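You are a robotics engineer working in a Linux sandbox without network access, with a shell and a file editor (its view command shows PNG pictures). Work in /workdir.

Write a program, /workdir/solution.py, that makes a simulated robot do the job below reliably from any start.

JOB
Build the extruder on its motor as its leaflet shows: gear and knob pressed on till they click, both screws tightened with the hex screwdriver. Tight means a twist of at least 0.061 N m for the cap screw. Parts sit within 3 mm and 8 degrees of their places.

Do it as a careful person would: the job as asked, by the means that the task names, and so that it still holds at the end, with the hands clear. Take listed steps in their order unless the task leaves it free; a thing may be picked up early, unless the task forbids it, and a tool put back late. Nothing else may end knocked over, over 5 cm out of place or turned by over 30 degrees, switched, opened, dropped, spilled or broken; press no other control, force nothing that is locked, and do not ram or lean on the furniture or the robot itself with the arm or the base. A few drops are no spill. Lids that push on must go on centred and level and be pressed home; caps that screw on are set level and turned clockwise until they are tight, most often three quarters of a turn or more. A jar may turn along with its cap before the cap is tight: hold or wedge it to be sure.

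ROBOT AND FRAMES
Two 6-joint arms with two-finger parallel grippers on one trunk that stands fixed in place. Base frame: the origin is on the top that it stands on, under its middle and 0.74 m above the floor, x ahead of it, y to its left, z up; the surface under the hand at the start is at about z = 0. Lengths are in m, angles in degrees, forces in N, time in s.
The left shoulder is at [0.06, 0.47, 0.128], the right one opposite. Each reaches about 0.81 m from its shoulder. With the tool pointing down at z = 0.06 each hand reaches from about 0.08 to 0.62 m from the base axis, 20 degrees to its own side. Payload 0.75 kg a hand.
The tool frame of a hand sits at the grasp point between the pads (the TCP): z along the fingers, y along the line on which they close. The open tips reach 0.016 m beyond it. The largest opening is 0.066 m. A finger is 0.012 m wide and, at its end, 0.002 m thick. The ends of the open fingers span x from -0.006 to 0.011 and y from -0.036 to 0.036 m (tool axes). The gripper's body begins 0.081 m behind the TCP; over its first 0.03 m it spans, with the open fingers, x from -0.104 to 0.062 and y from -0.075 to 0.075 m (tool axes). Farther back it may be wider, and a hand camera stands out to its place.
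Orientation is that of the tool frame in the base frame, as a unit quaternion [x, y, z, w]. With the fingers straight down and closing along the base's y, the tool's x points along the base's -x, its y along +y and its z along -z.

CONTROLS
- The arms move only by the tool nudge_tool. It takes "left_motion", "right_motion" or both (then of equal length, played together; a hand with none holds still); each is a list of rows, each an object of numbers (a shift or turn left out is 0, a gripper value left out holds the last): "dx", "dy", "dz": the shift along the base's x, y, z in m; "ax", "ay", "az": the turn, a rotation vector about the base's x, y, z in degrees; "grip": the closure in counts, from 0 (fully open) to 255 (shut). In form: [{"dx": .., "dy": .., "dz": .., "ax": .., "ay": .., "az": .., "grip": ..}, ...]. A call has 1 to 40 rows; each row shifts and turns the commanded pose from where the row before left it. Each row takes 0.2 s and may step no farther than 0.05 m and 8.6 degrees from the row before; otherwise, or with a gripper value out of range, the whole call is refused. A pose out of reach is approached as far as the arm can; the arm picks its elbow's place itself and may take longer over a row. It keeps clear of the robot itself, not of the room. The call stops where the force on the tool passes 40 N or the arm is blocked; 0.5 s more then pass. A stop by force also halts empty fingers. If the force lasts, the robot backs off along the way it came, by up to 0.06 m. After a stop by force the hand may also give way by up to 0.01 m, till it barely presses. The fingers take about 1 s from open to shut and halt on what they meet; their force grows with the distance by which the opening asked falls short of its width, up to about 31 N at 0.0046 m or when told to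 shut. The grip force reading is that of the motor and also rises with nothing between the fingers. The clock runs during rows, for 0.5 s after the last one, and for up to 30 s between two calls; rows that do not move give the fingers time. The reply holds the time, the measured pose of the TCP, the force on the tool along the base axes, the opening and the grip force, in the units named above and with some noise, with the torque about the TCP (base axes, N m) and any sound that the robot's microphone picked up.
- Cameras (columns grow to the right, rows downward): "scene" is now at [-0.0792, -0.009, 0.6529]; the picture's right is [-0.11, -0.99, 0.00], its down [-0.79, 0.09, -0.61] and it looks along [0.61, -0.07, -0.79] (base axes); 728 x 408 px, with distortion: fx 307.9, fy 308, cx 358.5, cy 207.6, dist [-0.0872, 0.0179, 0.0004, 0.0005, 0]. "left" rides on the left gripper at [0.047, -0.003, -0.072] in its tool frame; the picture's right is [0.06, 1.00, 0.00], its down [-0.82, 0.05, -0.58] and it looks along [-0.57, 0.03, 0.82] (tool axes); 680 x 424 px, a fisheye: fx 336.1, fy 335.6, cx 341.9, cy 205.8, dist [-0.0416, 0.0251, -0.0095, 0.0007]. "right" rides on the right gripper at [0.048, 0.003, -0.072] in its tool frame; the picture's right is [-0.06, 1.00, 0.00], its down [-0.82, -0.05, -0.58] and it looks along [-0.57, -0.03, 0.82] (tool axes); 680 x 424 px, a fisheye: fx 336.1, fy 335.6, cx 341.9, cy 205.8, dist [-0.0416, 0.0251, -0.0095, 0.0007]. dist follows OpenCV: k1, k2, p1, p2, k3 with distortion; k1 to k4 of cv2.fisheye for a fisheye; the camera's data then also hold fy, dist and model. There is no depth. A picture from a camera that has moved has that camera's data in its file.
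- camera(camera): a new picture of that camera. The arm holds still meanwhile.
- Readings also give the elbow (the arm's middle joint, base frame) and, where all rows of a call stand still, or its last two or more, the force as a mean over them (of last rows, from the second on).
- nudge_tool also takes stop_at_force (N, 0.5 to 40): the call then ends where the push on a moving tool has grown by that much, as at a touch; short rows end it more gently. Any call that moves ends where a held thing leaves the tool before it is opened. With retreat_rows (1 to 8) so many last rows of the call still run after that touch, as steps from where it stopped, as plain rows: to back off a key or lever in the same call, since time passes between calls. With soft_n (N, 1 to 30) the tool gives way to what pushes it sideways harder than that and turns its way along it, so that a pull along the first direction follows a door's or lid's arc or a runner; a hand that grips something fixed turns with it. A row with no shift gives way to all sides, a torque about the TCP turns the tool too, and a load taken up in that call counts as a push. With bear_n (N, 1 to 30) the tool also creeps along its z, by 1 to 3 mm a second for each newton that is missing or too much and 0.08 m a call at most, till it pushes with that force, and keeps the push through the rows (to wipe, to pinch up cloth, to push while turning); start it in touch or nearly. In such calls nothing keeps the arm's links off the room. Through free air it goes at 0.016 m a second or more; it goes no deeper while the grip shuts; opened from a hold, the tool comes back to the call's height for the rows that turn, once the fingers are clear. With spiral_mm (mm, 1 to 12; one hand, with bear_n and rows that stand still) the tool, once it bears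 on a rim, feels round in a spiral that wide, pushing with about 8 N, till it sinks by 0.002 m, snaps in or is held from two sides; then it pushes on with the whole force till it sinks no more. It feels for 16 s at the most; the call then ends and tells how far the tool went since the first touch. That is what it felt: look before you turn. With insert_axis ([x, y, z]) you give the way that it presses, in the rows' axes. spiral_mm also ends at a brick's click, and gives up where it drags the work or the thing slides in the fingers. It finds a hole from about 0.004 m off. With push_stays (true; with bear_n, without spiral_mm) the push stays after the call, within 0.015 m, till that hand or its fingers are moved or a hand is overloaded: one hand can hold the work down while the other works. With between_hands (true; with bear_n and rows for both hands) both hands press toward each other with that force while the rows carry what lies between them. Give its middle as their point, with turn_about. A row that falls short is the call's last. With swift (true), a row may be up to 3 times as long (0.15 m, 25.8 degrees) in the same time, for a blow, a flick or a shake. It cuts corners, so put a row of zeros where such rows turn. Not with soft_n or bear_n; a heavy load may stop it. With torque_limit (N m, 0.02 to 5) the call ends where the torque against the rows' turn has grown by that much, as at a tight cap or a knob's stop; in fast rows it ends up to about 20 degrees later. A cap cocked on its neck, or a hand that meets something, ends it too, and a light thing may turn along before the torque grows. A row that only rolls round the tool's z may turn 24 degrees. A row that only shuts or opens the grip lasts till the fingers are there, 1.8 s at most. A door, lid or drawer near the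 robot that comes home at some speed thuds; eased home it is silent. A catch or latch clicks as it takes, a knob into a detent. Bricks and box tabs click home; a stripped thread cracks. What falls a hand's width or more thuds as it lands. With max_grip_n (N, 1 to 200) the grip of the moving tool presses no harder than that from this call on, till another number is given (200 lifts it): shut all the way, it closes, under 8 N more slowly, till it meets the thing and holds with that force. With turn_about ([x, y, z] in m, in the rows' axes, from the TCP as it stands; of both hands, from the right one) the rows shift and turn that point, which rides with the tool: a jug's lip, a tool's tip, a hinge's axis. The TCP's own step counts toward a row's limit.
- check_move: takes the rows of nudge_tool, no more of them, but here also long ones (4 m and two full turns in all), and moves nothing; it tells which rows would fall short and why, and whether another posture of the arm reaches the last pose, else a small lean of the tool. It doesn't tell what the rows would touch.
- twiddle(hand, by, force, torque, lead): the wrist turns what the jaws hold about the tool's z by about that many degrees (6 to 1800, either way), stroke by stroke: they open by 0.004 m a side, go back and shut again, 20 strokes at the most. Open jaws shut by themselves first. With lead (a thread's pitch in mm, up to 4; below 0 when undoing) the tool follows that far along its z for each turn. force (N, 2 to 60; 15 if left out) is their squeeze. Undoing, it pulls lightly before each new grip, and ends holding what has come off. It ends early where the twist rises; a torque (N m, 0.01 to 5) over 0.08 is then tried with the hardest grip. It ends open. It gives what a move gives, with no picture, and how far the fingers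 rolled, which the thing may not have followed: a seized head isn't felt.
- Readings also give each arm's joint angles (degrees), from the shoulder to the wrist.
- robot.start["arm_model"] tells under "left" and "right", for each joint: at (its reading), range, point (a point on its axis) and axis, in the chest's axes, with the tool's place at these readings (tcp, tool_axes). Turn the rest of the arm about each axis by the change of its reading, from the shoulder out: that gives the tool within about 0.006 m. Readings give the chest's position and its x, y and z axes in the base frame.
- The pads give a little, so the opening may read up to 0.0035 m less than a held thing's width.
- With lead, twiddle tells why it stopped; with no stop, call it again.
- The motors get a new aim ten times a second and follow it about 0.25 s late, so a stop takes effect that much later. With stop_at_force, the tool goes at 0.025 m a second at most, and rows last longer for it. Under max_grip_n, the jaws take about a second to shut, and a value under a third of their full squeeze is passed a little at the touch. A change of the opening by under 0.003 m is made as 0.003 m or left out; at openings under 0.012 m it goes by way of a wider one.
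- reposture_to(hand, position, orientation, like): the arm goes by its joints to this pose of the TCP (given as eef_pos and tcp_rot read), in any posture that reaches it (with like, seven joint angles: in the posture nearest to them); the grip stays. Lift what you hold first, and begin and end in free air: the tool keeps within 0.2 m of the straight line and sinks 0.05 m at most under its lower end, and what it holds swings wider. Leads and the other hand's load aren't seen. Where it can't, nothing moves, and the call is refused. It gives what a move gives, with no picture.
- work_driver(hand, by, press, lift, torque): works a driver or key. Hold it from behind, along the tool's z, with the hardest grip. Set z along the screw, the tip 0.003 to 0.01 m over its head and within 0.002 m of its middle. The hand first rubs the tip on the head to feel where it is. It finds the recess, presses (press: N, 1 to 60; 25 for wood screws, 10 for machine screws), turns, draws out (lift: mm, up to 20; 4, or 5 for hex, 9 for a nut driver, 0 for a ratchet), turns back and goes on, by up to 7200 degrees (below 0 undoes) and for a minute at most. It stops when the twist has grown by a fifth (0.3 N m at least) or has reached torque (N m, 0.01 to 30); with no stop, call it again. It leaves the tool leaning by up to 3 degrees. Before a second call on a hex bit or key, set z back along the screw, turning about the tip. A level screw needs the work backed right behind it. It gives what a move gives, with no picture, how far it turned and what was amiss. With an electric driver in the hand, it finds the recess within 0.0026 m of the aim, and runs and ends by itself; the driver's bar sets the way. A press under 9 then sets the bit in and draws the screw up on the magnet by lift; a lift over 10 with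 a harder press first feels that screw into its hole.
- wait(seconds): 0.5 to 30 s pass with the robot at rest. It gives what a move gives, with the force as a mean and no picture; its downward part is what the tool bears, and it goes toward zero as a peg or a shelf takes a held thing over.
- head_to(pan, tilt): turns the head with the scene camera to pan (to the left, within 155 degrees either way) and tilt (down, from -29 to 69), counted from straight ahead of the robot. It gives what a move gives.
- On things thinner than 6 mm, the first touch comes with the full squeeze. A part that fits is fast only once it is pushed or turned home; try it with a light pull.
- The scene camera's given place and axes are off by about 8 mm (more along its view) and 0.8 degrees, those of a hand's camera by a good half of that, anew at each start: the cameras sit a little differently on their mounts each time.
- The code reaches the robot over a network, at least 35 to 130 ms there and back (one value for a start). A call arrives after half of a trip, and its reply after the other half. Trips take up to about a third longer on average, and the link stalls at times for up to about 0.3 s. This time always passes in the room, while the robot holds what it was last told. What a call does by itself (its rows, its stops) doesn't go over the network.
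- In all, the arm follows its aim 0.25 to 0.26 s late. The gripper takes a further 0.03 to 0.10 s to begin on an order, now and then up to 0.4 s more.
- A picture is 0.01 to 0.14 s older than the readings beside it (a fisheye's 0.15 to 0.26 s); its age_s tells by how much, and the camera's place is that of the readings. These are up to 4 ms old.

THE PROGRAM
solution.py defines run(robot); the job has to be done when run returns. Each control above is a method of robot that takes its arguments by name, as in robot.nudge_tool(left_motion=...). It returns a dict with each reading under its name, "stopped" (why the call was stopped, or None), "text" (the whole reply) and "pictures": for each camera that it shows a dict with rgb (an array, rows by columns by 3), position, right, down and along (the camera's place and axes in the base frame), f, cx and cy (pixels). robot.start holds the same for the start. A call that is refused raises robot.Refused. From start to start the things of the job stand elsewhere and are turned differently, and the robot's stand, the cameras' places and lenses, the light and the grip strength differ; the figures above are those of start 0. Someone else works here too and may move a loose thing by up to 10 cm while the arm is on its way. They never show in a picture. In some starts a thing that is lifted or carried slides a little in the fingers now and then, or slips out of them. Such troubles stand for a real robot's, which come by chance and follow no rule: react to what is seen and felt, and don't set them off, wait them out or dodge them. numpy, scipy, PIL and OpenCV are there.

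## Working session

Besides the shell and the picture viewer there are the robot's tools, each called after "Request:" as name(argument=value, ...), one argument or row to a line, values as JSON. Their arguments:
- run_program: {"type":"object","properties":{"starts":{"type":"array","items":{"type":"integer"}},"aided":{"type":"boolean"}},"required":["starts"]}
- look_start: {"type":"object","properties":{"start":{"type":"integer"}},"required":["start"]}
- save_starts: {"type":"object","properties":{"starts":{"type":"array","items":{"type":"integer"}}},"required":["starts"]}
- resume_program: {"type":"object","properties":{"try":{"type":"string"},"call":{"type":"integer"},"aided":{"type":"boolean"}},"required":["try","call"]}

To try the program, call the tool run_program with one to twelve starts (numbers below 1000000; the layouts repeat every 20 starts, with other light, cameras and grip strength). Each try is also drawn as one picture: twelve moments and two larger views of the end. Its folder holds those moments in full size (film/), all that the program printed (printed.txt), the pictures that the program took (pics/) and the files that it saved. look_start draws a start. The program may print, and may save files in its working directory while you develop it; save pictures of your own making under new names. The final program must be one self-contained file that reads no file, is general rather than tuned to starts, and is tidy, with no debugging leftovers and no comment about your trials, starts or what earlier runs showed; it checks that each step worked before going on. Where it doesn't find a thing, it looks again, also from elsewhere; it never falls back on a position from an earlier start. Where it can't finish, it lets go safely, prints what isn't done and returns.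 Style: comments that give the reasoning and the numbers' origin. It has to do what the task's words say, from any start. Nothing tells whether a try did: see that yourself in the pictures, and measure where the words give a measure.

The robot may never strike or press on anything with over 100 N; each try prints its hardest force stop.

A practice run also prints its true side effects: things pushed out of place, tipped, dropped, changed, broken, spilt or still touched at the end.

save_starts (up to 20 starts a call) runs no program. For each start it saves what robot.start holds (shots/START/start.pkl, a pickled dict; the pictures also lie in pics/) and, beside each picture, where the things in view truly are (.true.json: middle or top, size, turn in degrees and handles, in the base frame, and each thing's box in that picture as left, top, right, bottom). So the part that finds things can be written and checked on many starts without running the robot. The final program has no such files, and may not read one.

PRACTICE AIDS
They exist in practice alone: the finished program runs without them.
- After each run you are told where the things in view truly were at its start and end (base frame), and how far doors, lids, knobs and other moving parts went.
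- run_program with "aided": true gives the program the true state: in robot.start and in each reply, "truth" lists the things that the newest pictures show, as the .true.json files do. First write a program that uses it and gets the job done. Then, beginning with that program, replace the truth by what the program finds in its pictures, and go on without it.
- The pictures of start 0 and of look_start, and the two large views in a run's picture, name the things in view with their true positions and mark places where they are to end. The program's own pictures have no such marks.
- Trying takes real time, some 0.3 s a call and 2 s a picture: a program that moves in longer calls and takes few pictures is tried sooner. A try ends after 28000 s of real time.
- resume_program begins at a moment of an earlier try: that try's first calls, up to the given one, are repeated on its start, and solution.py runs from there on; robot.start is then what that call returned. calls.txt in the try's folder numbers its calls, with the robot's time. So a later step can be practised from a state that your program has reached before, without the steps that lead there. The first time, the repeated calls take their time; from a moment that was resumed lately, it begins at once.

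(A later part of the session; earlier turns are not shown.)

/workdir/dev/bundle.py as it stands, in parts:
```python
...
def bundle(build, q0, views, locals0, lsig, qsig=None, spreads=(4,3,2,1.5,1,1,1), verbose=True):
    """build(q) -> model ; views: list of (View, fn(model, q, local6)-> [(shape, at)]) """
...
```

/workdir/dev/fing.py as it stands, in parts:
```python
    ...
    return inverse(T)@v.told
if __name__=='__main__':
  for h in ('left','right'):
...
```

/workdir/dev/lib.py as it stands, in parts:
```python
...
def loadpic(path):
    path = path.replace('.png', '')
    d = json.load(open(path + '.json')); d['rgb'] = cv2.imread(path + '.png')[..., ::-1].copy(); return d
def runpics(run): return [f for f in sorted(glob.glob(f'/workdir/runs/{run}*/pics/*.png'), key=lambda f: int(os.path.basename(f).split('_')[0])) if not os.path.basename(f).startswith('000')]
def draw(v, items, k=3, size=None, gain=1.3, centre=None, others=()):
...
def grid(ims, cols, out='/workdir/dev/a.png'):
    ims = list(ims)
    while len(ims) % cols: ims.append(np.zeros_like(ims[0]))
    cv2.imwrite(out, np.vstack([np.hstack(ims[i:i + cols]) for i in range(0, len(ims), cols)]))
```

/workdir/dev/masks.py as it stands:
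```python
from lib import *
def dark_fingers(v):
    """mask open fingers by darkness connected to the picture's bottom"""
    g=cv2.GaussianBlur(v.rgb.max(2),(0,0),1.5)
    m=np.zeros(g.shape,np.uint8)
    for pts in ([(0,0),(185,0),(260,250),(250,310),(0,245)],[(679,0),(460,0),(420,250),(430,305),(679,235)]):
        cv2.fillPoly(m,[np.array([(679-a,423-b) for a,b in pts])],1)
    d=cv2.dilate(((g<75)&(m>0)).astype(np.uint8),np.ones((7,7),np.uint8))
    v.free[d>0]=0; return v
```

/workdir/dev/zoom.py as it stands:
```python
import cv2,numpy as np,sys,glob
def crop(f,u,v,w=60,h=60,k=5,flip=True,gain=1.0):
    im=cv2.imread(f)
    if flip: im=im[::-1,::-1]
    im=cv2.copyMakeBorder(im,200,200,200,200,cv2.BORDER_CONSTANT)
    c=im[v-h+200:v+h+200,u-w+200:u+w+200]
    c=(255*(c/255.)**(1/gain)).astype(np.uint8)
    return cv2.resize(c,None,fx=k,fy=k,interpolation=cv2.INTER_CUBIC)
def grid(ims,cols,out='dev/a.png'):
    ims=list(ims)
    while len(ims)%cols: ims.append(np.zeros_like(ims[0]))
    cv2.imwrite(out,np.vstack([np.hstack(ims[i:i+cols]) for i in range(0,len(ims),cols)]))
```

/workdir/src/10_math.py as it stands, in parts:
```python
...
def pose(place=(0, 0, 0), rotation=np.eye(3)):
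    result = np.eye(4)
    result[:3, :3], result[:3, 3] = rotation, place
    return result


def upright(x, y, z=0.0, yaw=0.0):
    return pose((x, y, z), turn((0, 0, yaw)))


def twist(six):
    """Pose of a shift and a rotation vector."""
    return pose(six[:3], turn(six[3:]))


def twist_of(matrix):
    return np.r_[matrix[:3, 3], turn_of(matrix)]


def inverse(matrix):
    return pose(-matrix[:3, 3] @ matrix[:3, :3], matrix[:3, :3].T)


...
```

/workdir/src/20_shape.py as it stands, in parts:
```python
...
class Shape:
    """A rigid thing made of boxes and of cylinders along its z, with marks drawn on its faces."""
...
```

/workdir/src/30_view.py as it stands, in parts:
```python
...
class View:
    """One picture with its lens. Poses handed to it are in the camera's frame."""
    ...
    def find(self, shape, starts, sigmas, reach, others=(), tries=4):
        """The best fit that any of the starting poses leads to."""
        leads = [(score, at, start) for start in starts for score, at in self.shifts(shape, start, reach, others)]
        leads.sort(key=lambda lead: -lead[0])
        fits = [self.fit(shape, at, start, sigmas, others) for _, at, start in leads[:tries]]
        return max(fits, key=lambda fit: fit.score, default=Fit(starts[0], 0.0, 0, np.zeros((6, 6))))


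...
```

View /workdir/dev/b.png

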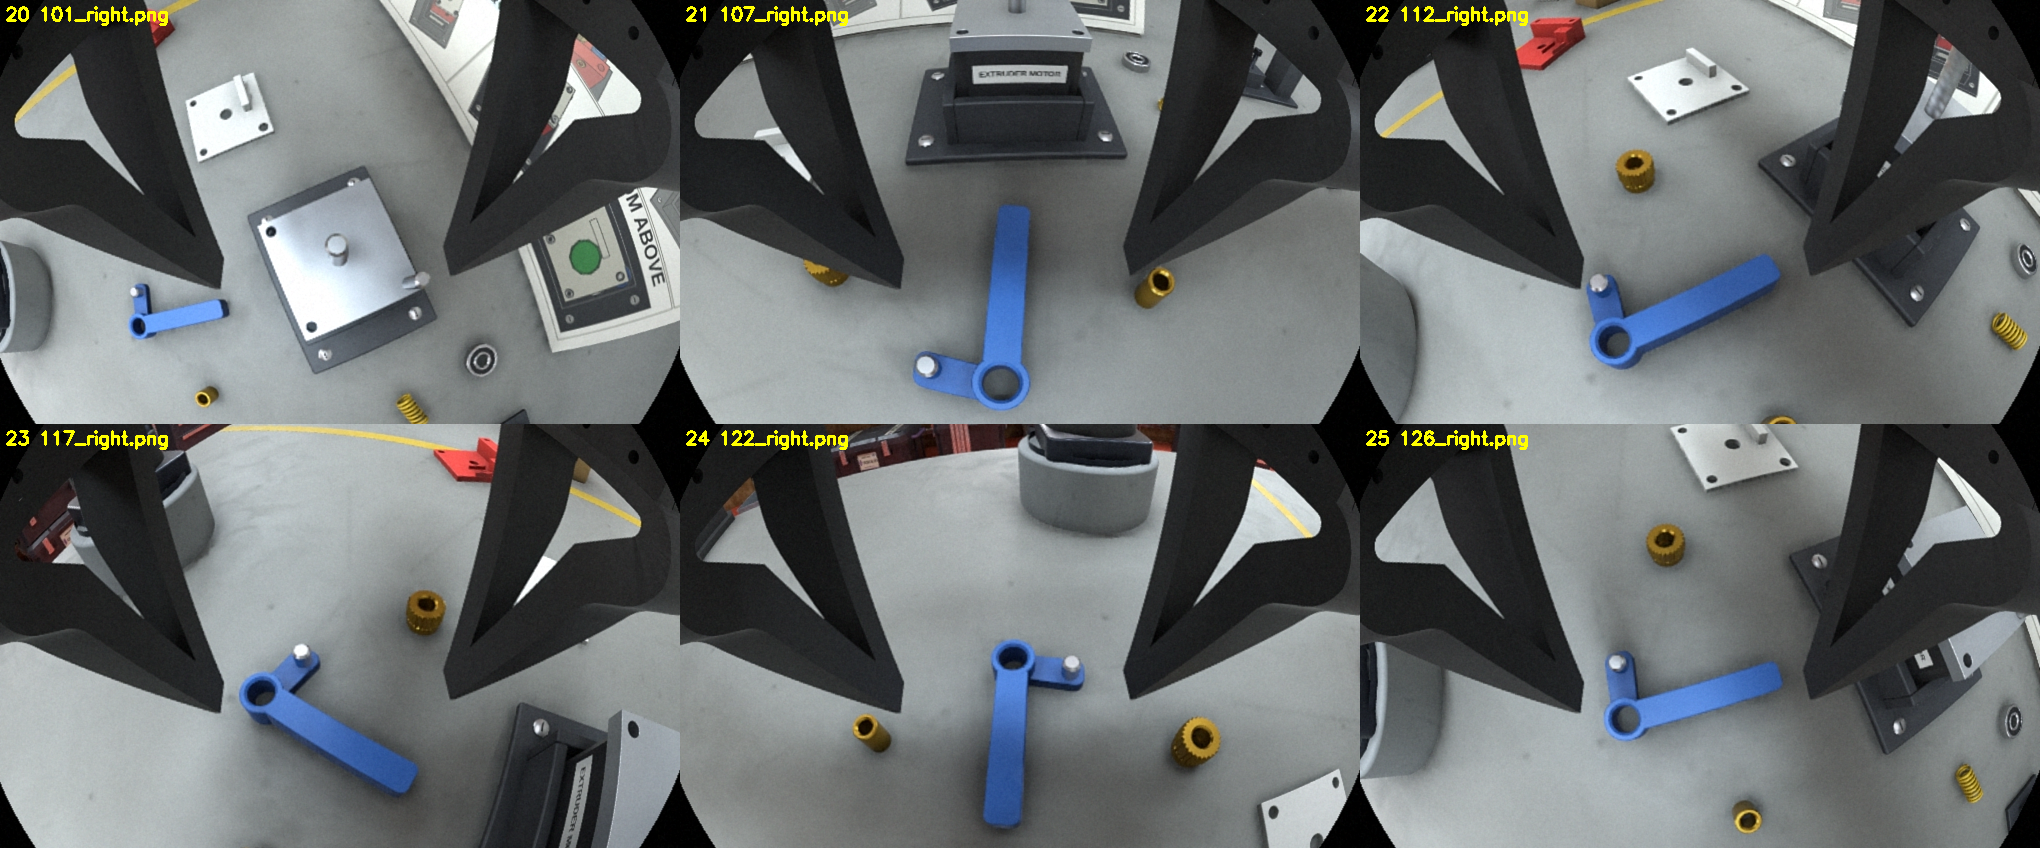

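View /workdir/dev/c.png

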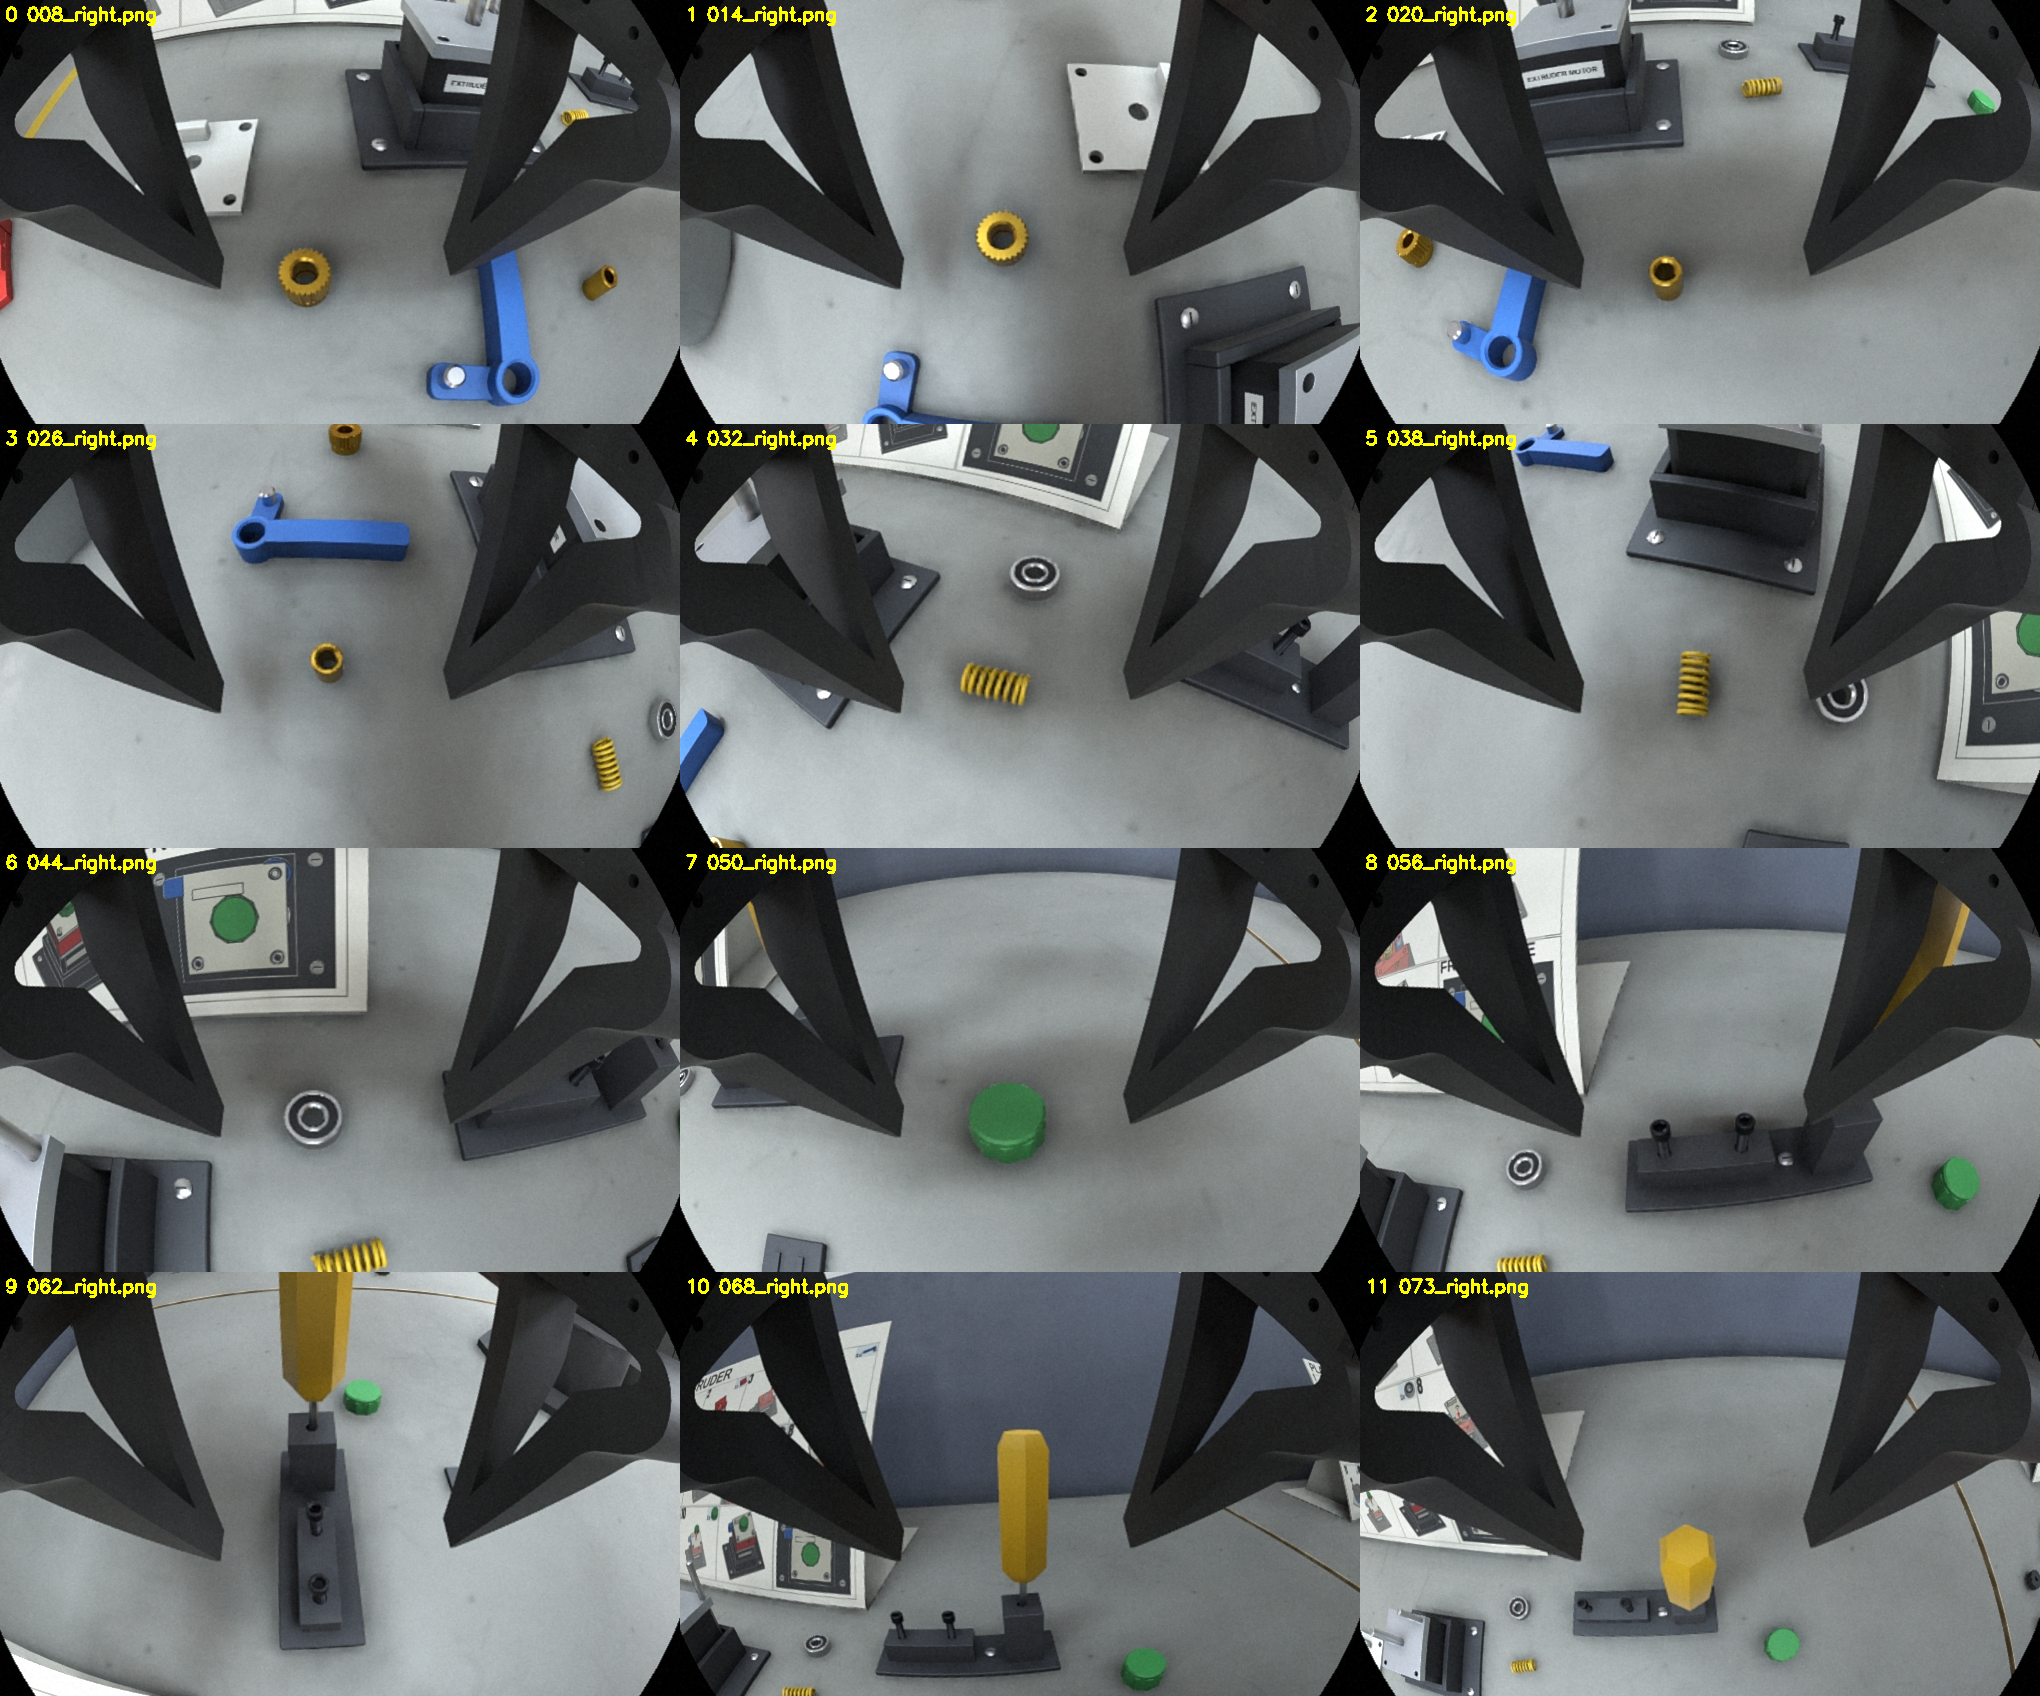

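```bash
cd /workdir/dev; cat > parts.py <<'EOF'
from bundle import *
from masks import *
a=runpics('004'); b=runpics('005')
def collect(m,files,at,thr=0.4,reach=60,yaws=(-4,0,4),sig=(15,15,15,4,4,4),zs=(-12,0,12)):
    views=[]
    for f in files:
        v=dark_fingers(View(loadpic(f))); T=inverse(v.told)@at
        starts=[T@upright(0,0,z,y) for z in zs for y in yaws]
        ft=v.find(m,starts,sig,reach,tries=8)
        print(f[14:],round(ft.score,2),ft.count,twist_of(inverse(T)@ft.at))
        if ft.score>thr: views.append((v,(lambda at:lambda m,q,l:[(m,at@twist(l))])(ft.at)))
    return views
def show(build,q,views,L,k=3,size=200,cols=3,out='a.png'):
    grid([draw(v,fn(build(q),q,l),k,size) for (v,fn),l in zip(views,L)],cols,out)
if __name__=='__main__':
  if 'body' in sys.argv:
    def build(q):
        w,h=q['w'],q['h']
        return Shape(boxes=[(-w,w,-w,w,0,q['t']),(-w,q['wx'],-w,w,q['t'],q['H']),(q['wx'],q['bx'],q['by0'],q['by1'],q['t'],q['bz']),
            (q['r0'],q['r1'],q['ry0']-q['rw'],q['ry0']+q['rw'],q['t'],q['rz']),(q['r0'],q['r1'],q['ry1']-q['rw'],q['ry1']+q['rw'],q['t'],q['rz'])],
            rings=[(-h,h,q['rs'],q['H']),(-h,-h,q['rs'],q['H']),(h,-h,q['rp'],q['t']),(0,0,q['rc'],q['t'])],spacing=1.0)
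    q0=dict(w=29.4,h=23.8,t=5,wx=-17.3,H=22,bx=-7.5,by0=13.5,by1=28.4,bz=18,r0=-3.9,r1=12.8,ry0=15.1,ry1=28.6,rw=0.8,rz=8,rs=3,rp=3.4,rc=4.5)
    views=collect(build(q0),a[6:12],upright(194,198,0,212))
    q,L=bundle(build,q0,views,[np.zeros(6)]*len(views),(5,5,5,3,3,3),dict(w=0.001),spreads=(3,2,1.5,1,1,1,1))
    show(build,q,views,L)
  if 'cover' in sys.argv:
    def build(q):
        w,h=q['w'],q['h']
        return Shape(boxes=[(-w,w,-w,w,0,q['t']),(q['x0'],q['x1'],q['y0'],q['y1'],q['t'],q['H'])],
            rings=[(-h,h,q['rs'],q['t']),(-h,-h,q['rs'],q['t']),(h,-h,q['rp'],q['t']),(0,0,q['rc'],q['t'])],spacing=1.0)
    q0=dict(w=29.4,h=23.8,t=4.2,x0=16.5,x1=22,y0=-6,y1=23,H=14,rs=3,rp=3.4,rc=4.5)
    views=collect(build(q0),a[11:16]+[a[7],a[20]],upright(258,56,0,-3))
    q,L=bundle(build,q0,views,[np.zeros(6)]*len(views),(5,5,5,3,3,3),dict(w=0.001),spreads=(5,4,3,3,2,1.5,1,1,1,1))
    show(build,q,views,L)
EOF
python3 parts.py body; cp a.png b.png; python3 parts.py cover
```

```text
004_start0/pics/029_left.png 0.68 487 [-4.37  4.13 -7.23  0.03  1.76 -2.64]
004_start0/pics/034_left.png 0.66 497 [ 1.55  7.89 -6.51  0.18 -0.06 -2.67]
004_start0/pics/039_left.png 0.67 528 [ 7.12  4.17 -6.25 -0.01 -0.07 -2.75]
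004_start0/pics/043_left.png 0.61 532 [ 7.14 -2.4  -5.73  0.17 -0.17 -2.78]
004_start0/pics/048_left.png 0.7 434 [ 2.87  4.01 -8.61 -0.74 -0.86 -2.71]
004_start0/pics/054_left.png 0.7 452 [-12.74   3.86  -7.38  -0.75  -0.99  -3.12]
w=29.40(0.00) h=23.52(0.03) t=5.46(0.13) wx=-17.11(0.04) H=21.32(0.10) bx=-7.33(0.06) by0=13.61(0.09) by1=28.55(0.07) bz=17.12(0.15) r0=-3.92(0.17) r1=13.04(0.16) ry0=15.03(0.08) ry1=28.70(0.07) rw=0.26(0.08) rz=8.64(0.22) rs=2.83(0.03) rp=3.52(0.05) rc=4.57(0.04)
[(0.24, 0.71), (0.21, 0.71), (0.22, 0.71), (0.21, 0.68), (0.23, 0.74), (0.26, 0.79)]
004_start0/pics/054_left.png 0.66 405 [ 7.06 -1.39 -7.34  0.46  1.36 -2.57]
004_start0/pics/059_left.png 0.68 421 [ 3.81 -7.79 -7.48  0.87 -0.5  -2.47]
004_start0/pics/064_left.png 0.66 405 [-2.92 -8.53 -7.34  1.09  0.59 -3.05]
004_start0/pics/069_left.png 0.67 411 [-7.39 -2.55 -7.42 -1.15 -1.85 -2.38]
004_start0/pics/074_left.png 0.72 383 [ 1.04 -5.12 -9.02 -0.16  0.12 -2.45]
004_start0/pics/034_left.png 0.76 445 [  1.89 -22.39 -14.46  -2.71   0.21  -3.25]
004_start0/pics/101_right.png 0.72 403 [-0.62  4.8  -0.99  1.16 -2.11  1.04]
w=29.40(0.00) h=23.51(0.03) t=0.73(0.21) x0=14.06(0.07) x1=19.79(0.07) y0=-5.88(0.13) y1=23.81(0.11) H=10.44(0.22) rs=2.80(0.04) rp=3.37(0.05) rc=4.73(0.04)
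[(0.17, 0.83), (0.15, 0.85), (0.21, 0.83), (0.16, 0.83), (0.15, 0.88), (0.26, 0.73), (0.15, 0.87)]
```

View /workdir/dev/b.png

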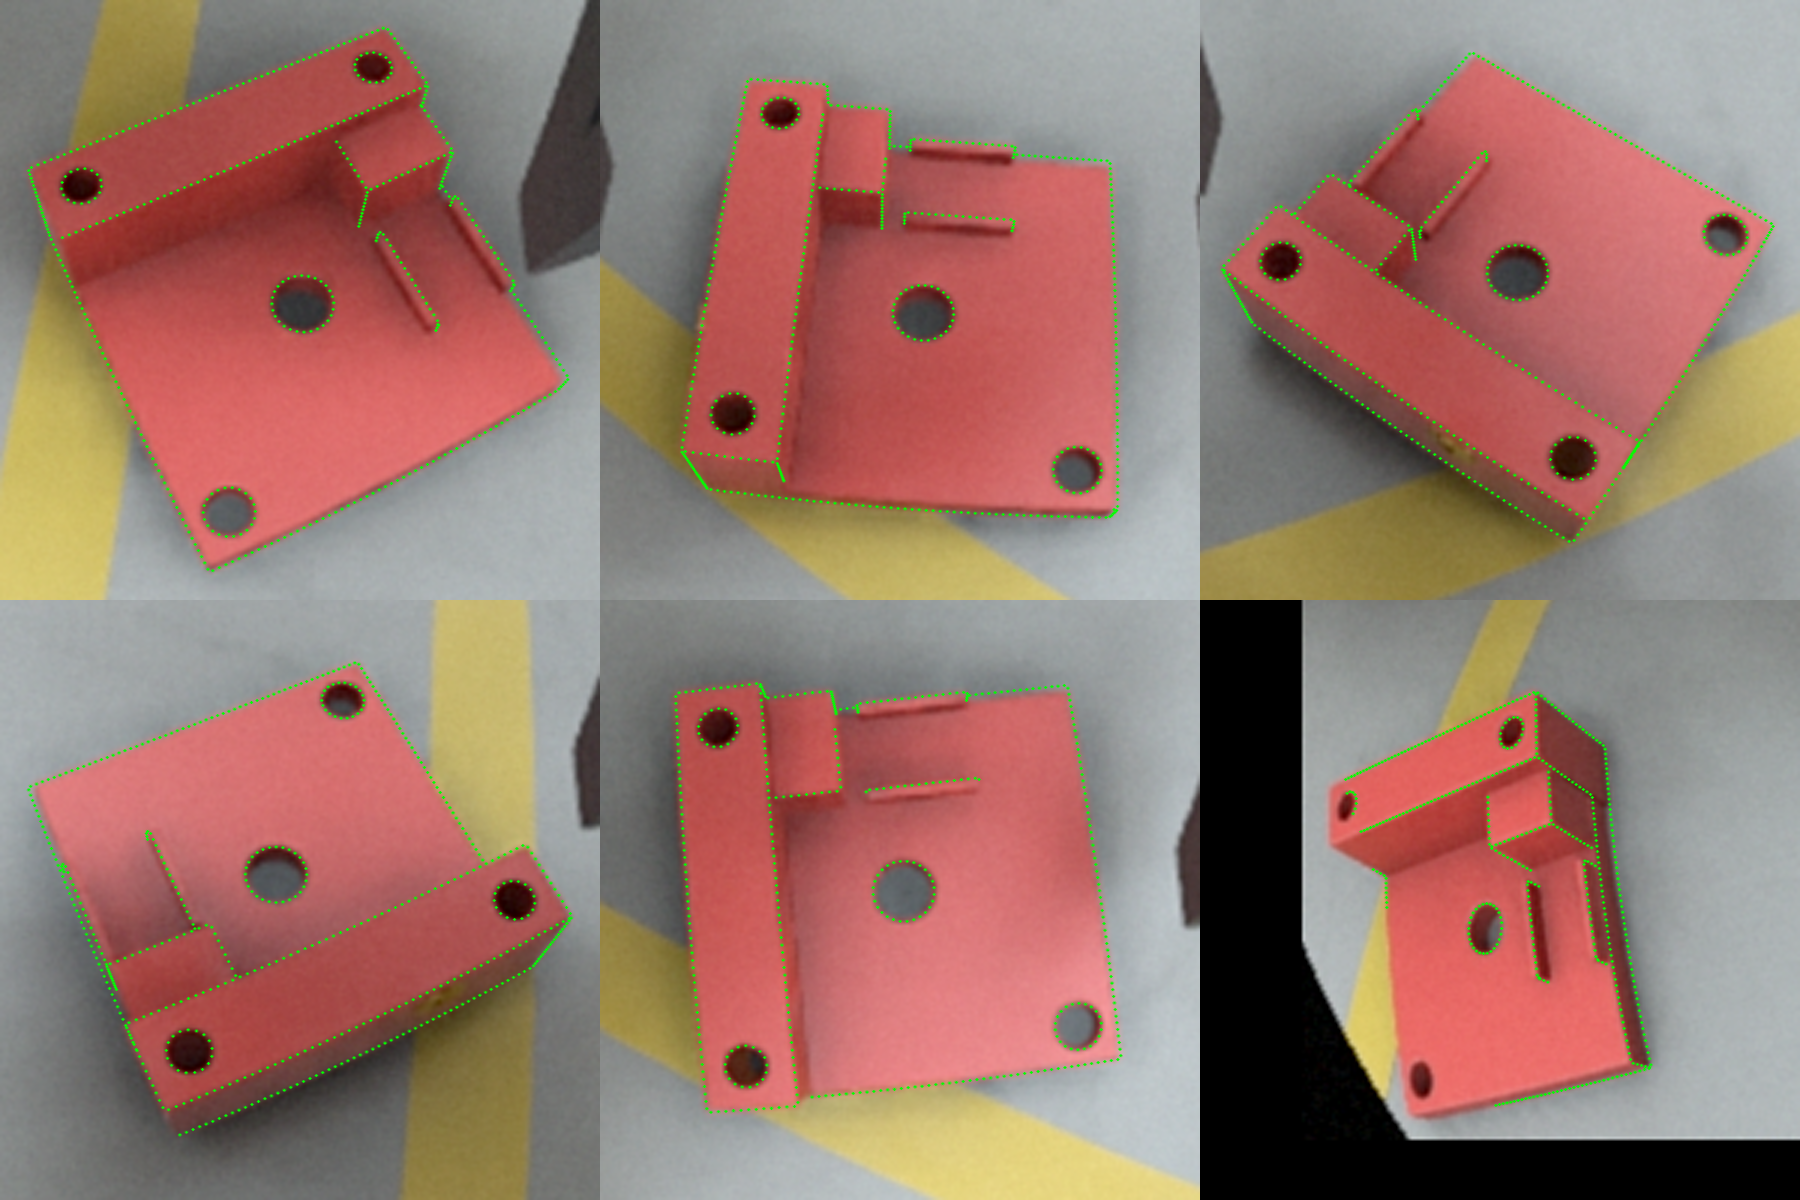

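View /workdir/dev/a.png

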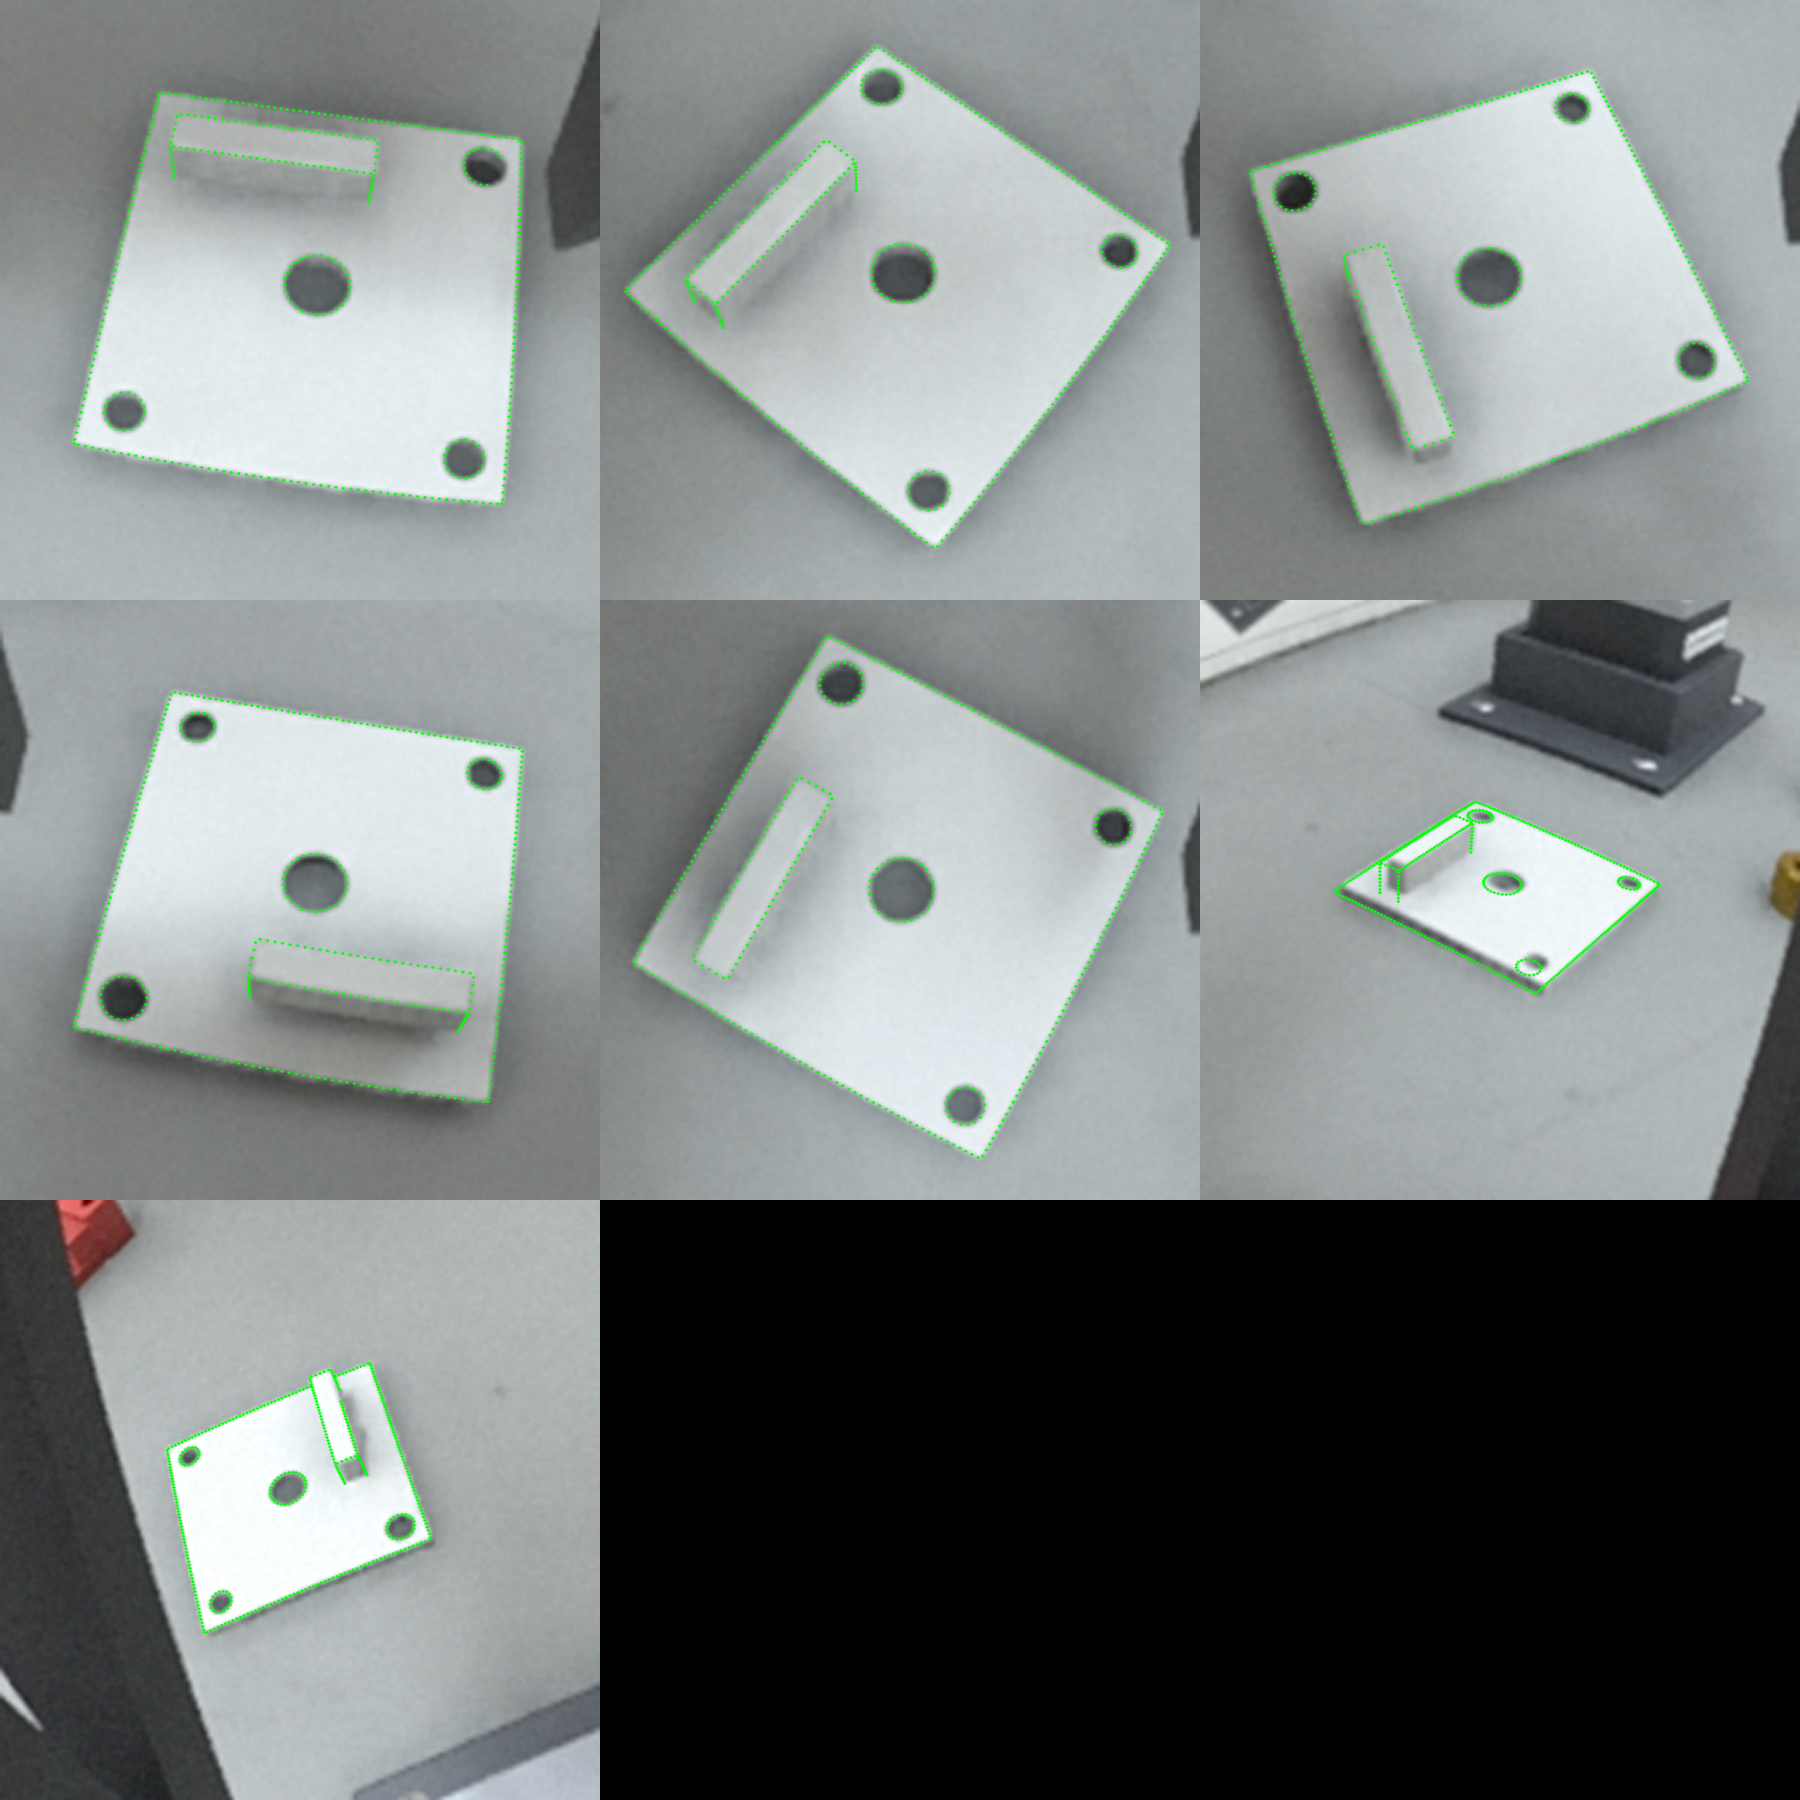

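```bash
cd /workdir/dev; cat > p2.py <<'EOF'
from parts import *
if 'lever' in sys.argv:
    def build(q):
        return Shape(boxes=[(-q['a'],q['a'],0,q['L'],0,q['H']),(q['sx'],0,q['s0'],q['s1'],0,q['sz'])],posts=[(0,0,q['R'],0,q['H2']),(q['px'],q['py'],q['pr'],q['sz'],q['pz'])],
            rings=[(0,0,q['ri'],q['H2'])],spacing=1.0)
    q0=dict(a=5,L=66,H=14,sx=-29,s0=-3,s1=7,sz=4.5,R=8.6,H2=14,px=-23.5,py=3,pr=3.3,pz=13,ri=6)
    # truth centre (178,-60), long arm along +x
    at=upright(178,-60,0,-98)@pose((10.4,-29,0))
    views=collect(build(q0),a[21:26]+b[2:4]+[b[0],a[13]],at,thr=0.3,yaws=(-6,0,6))
    q,L=bundle(build,q0,views,[np.zeros(6)]*len(views),(5,5,5,3,3,3),dict(L=0.001),spreads=(5,4,3,3,2,1.5,1,1,1,1))
    show(build,q,views,L,k=2,size=210,cols=3)
EOF
python3 p2.py lever
python3 - <<'EOF'
from zoom import *
import glob,os
fs=[f for f in sorted(glob.glob('../runs/005*/pics/*.png')) if not os.path.basename(f).startswith('000')]
grid([crop(fs[i],u,v,40,40,4,gain=1.4) for i,u,v in ((0,305,275),(1,322,238),(2,306,278),(3,327,238),(4,315,260),(5,334,260),(6,313,270),(7,328,273),(8,300,290),(8,384,285),(9,318,315),(9,314,150))],4,'b.png')
EOF
```

```text
004_start0/pics/107_right.png 0.45 281 [-5.19 -3.85 -2.51  1.15  2.39  0.63]
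004_start0/pics/112_right.png 0.51 383 [-2.66 -2.82 -2.51  0.66  2.68  1.09]
004_start0/pics/117_right.png 0.46 376 [-2.66 -0.62 -3.57 -0.07  2.14  0.97]
004_start0/pics/122_right.png 0.46 363 [-5.14  4.75 -0.74  7.71  2.84  1.29]
004_start0/pics/126_right.png 0.53 330 [-3.99 -2.97  0.12  1.83 -2.78  0.63]
005_start0/pics/020_right.png 0.55 250 [-4.9  -4.99 -0.66  1.78  4.47  0.31]
005_start0/pics/026_right.png 0.58 382 [-3.01 -3.83 -1.92 -0.52  4.49  2.25]
005_start0/pics/008_right.png 0.51 311 [-4.56 -2.63 -7.76  1.03  0.14  1.3 ]
004_start0/pics/064_left.png 0.61 407 [  5.65 -10.25  -8.91   0.29  -7.91  -2.95]
a=5.84(0.02) L=66.00(0.00) H=13.02(0.12) sx=-29.06(0.15) s0=-4.43(0.11) s1=6.95(0.09) sz=4.31(0.27) R=8.83(0.04) H2=12.66(0.15) px=-23.21(0.09) py=2.93(0.08) pr=3.50(0.03) pz=12.66(0.19) ri=5.50(0.07)
[(0.33, 0.6), (0.25, 0.66), (0.28, 0.62), (0.38, 0.53), (0.35, 0.55), (0.24, 0.65), (0.26, 0.69), (0.27, 0.66), (0.25, 0.66)]
```

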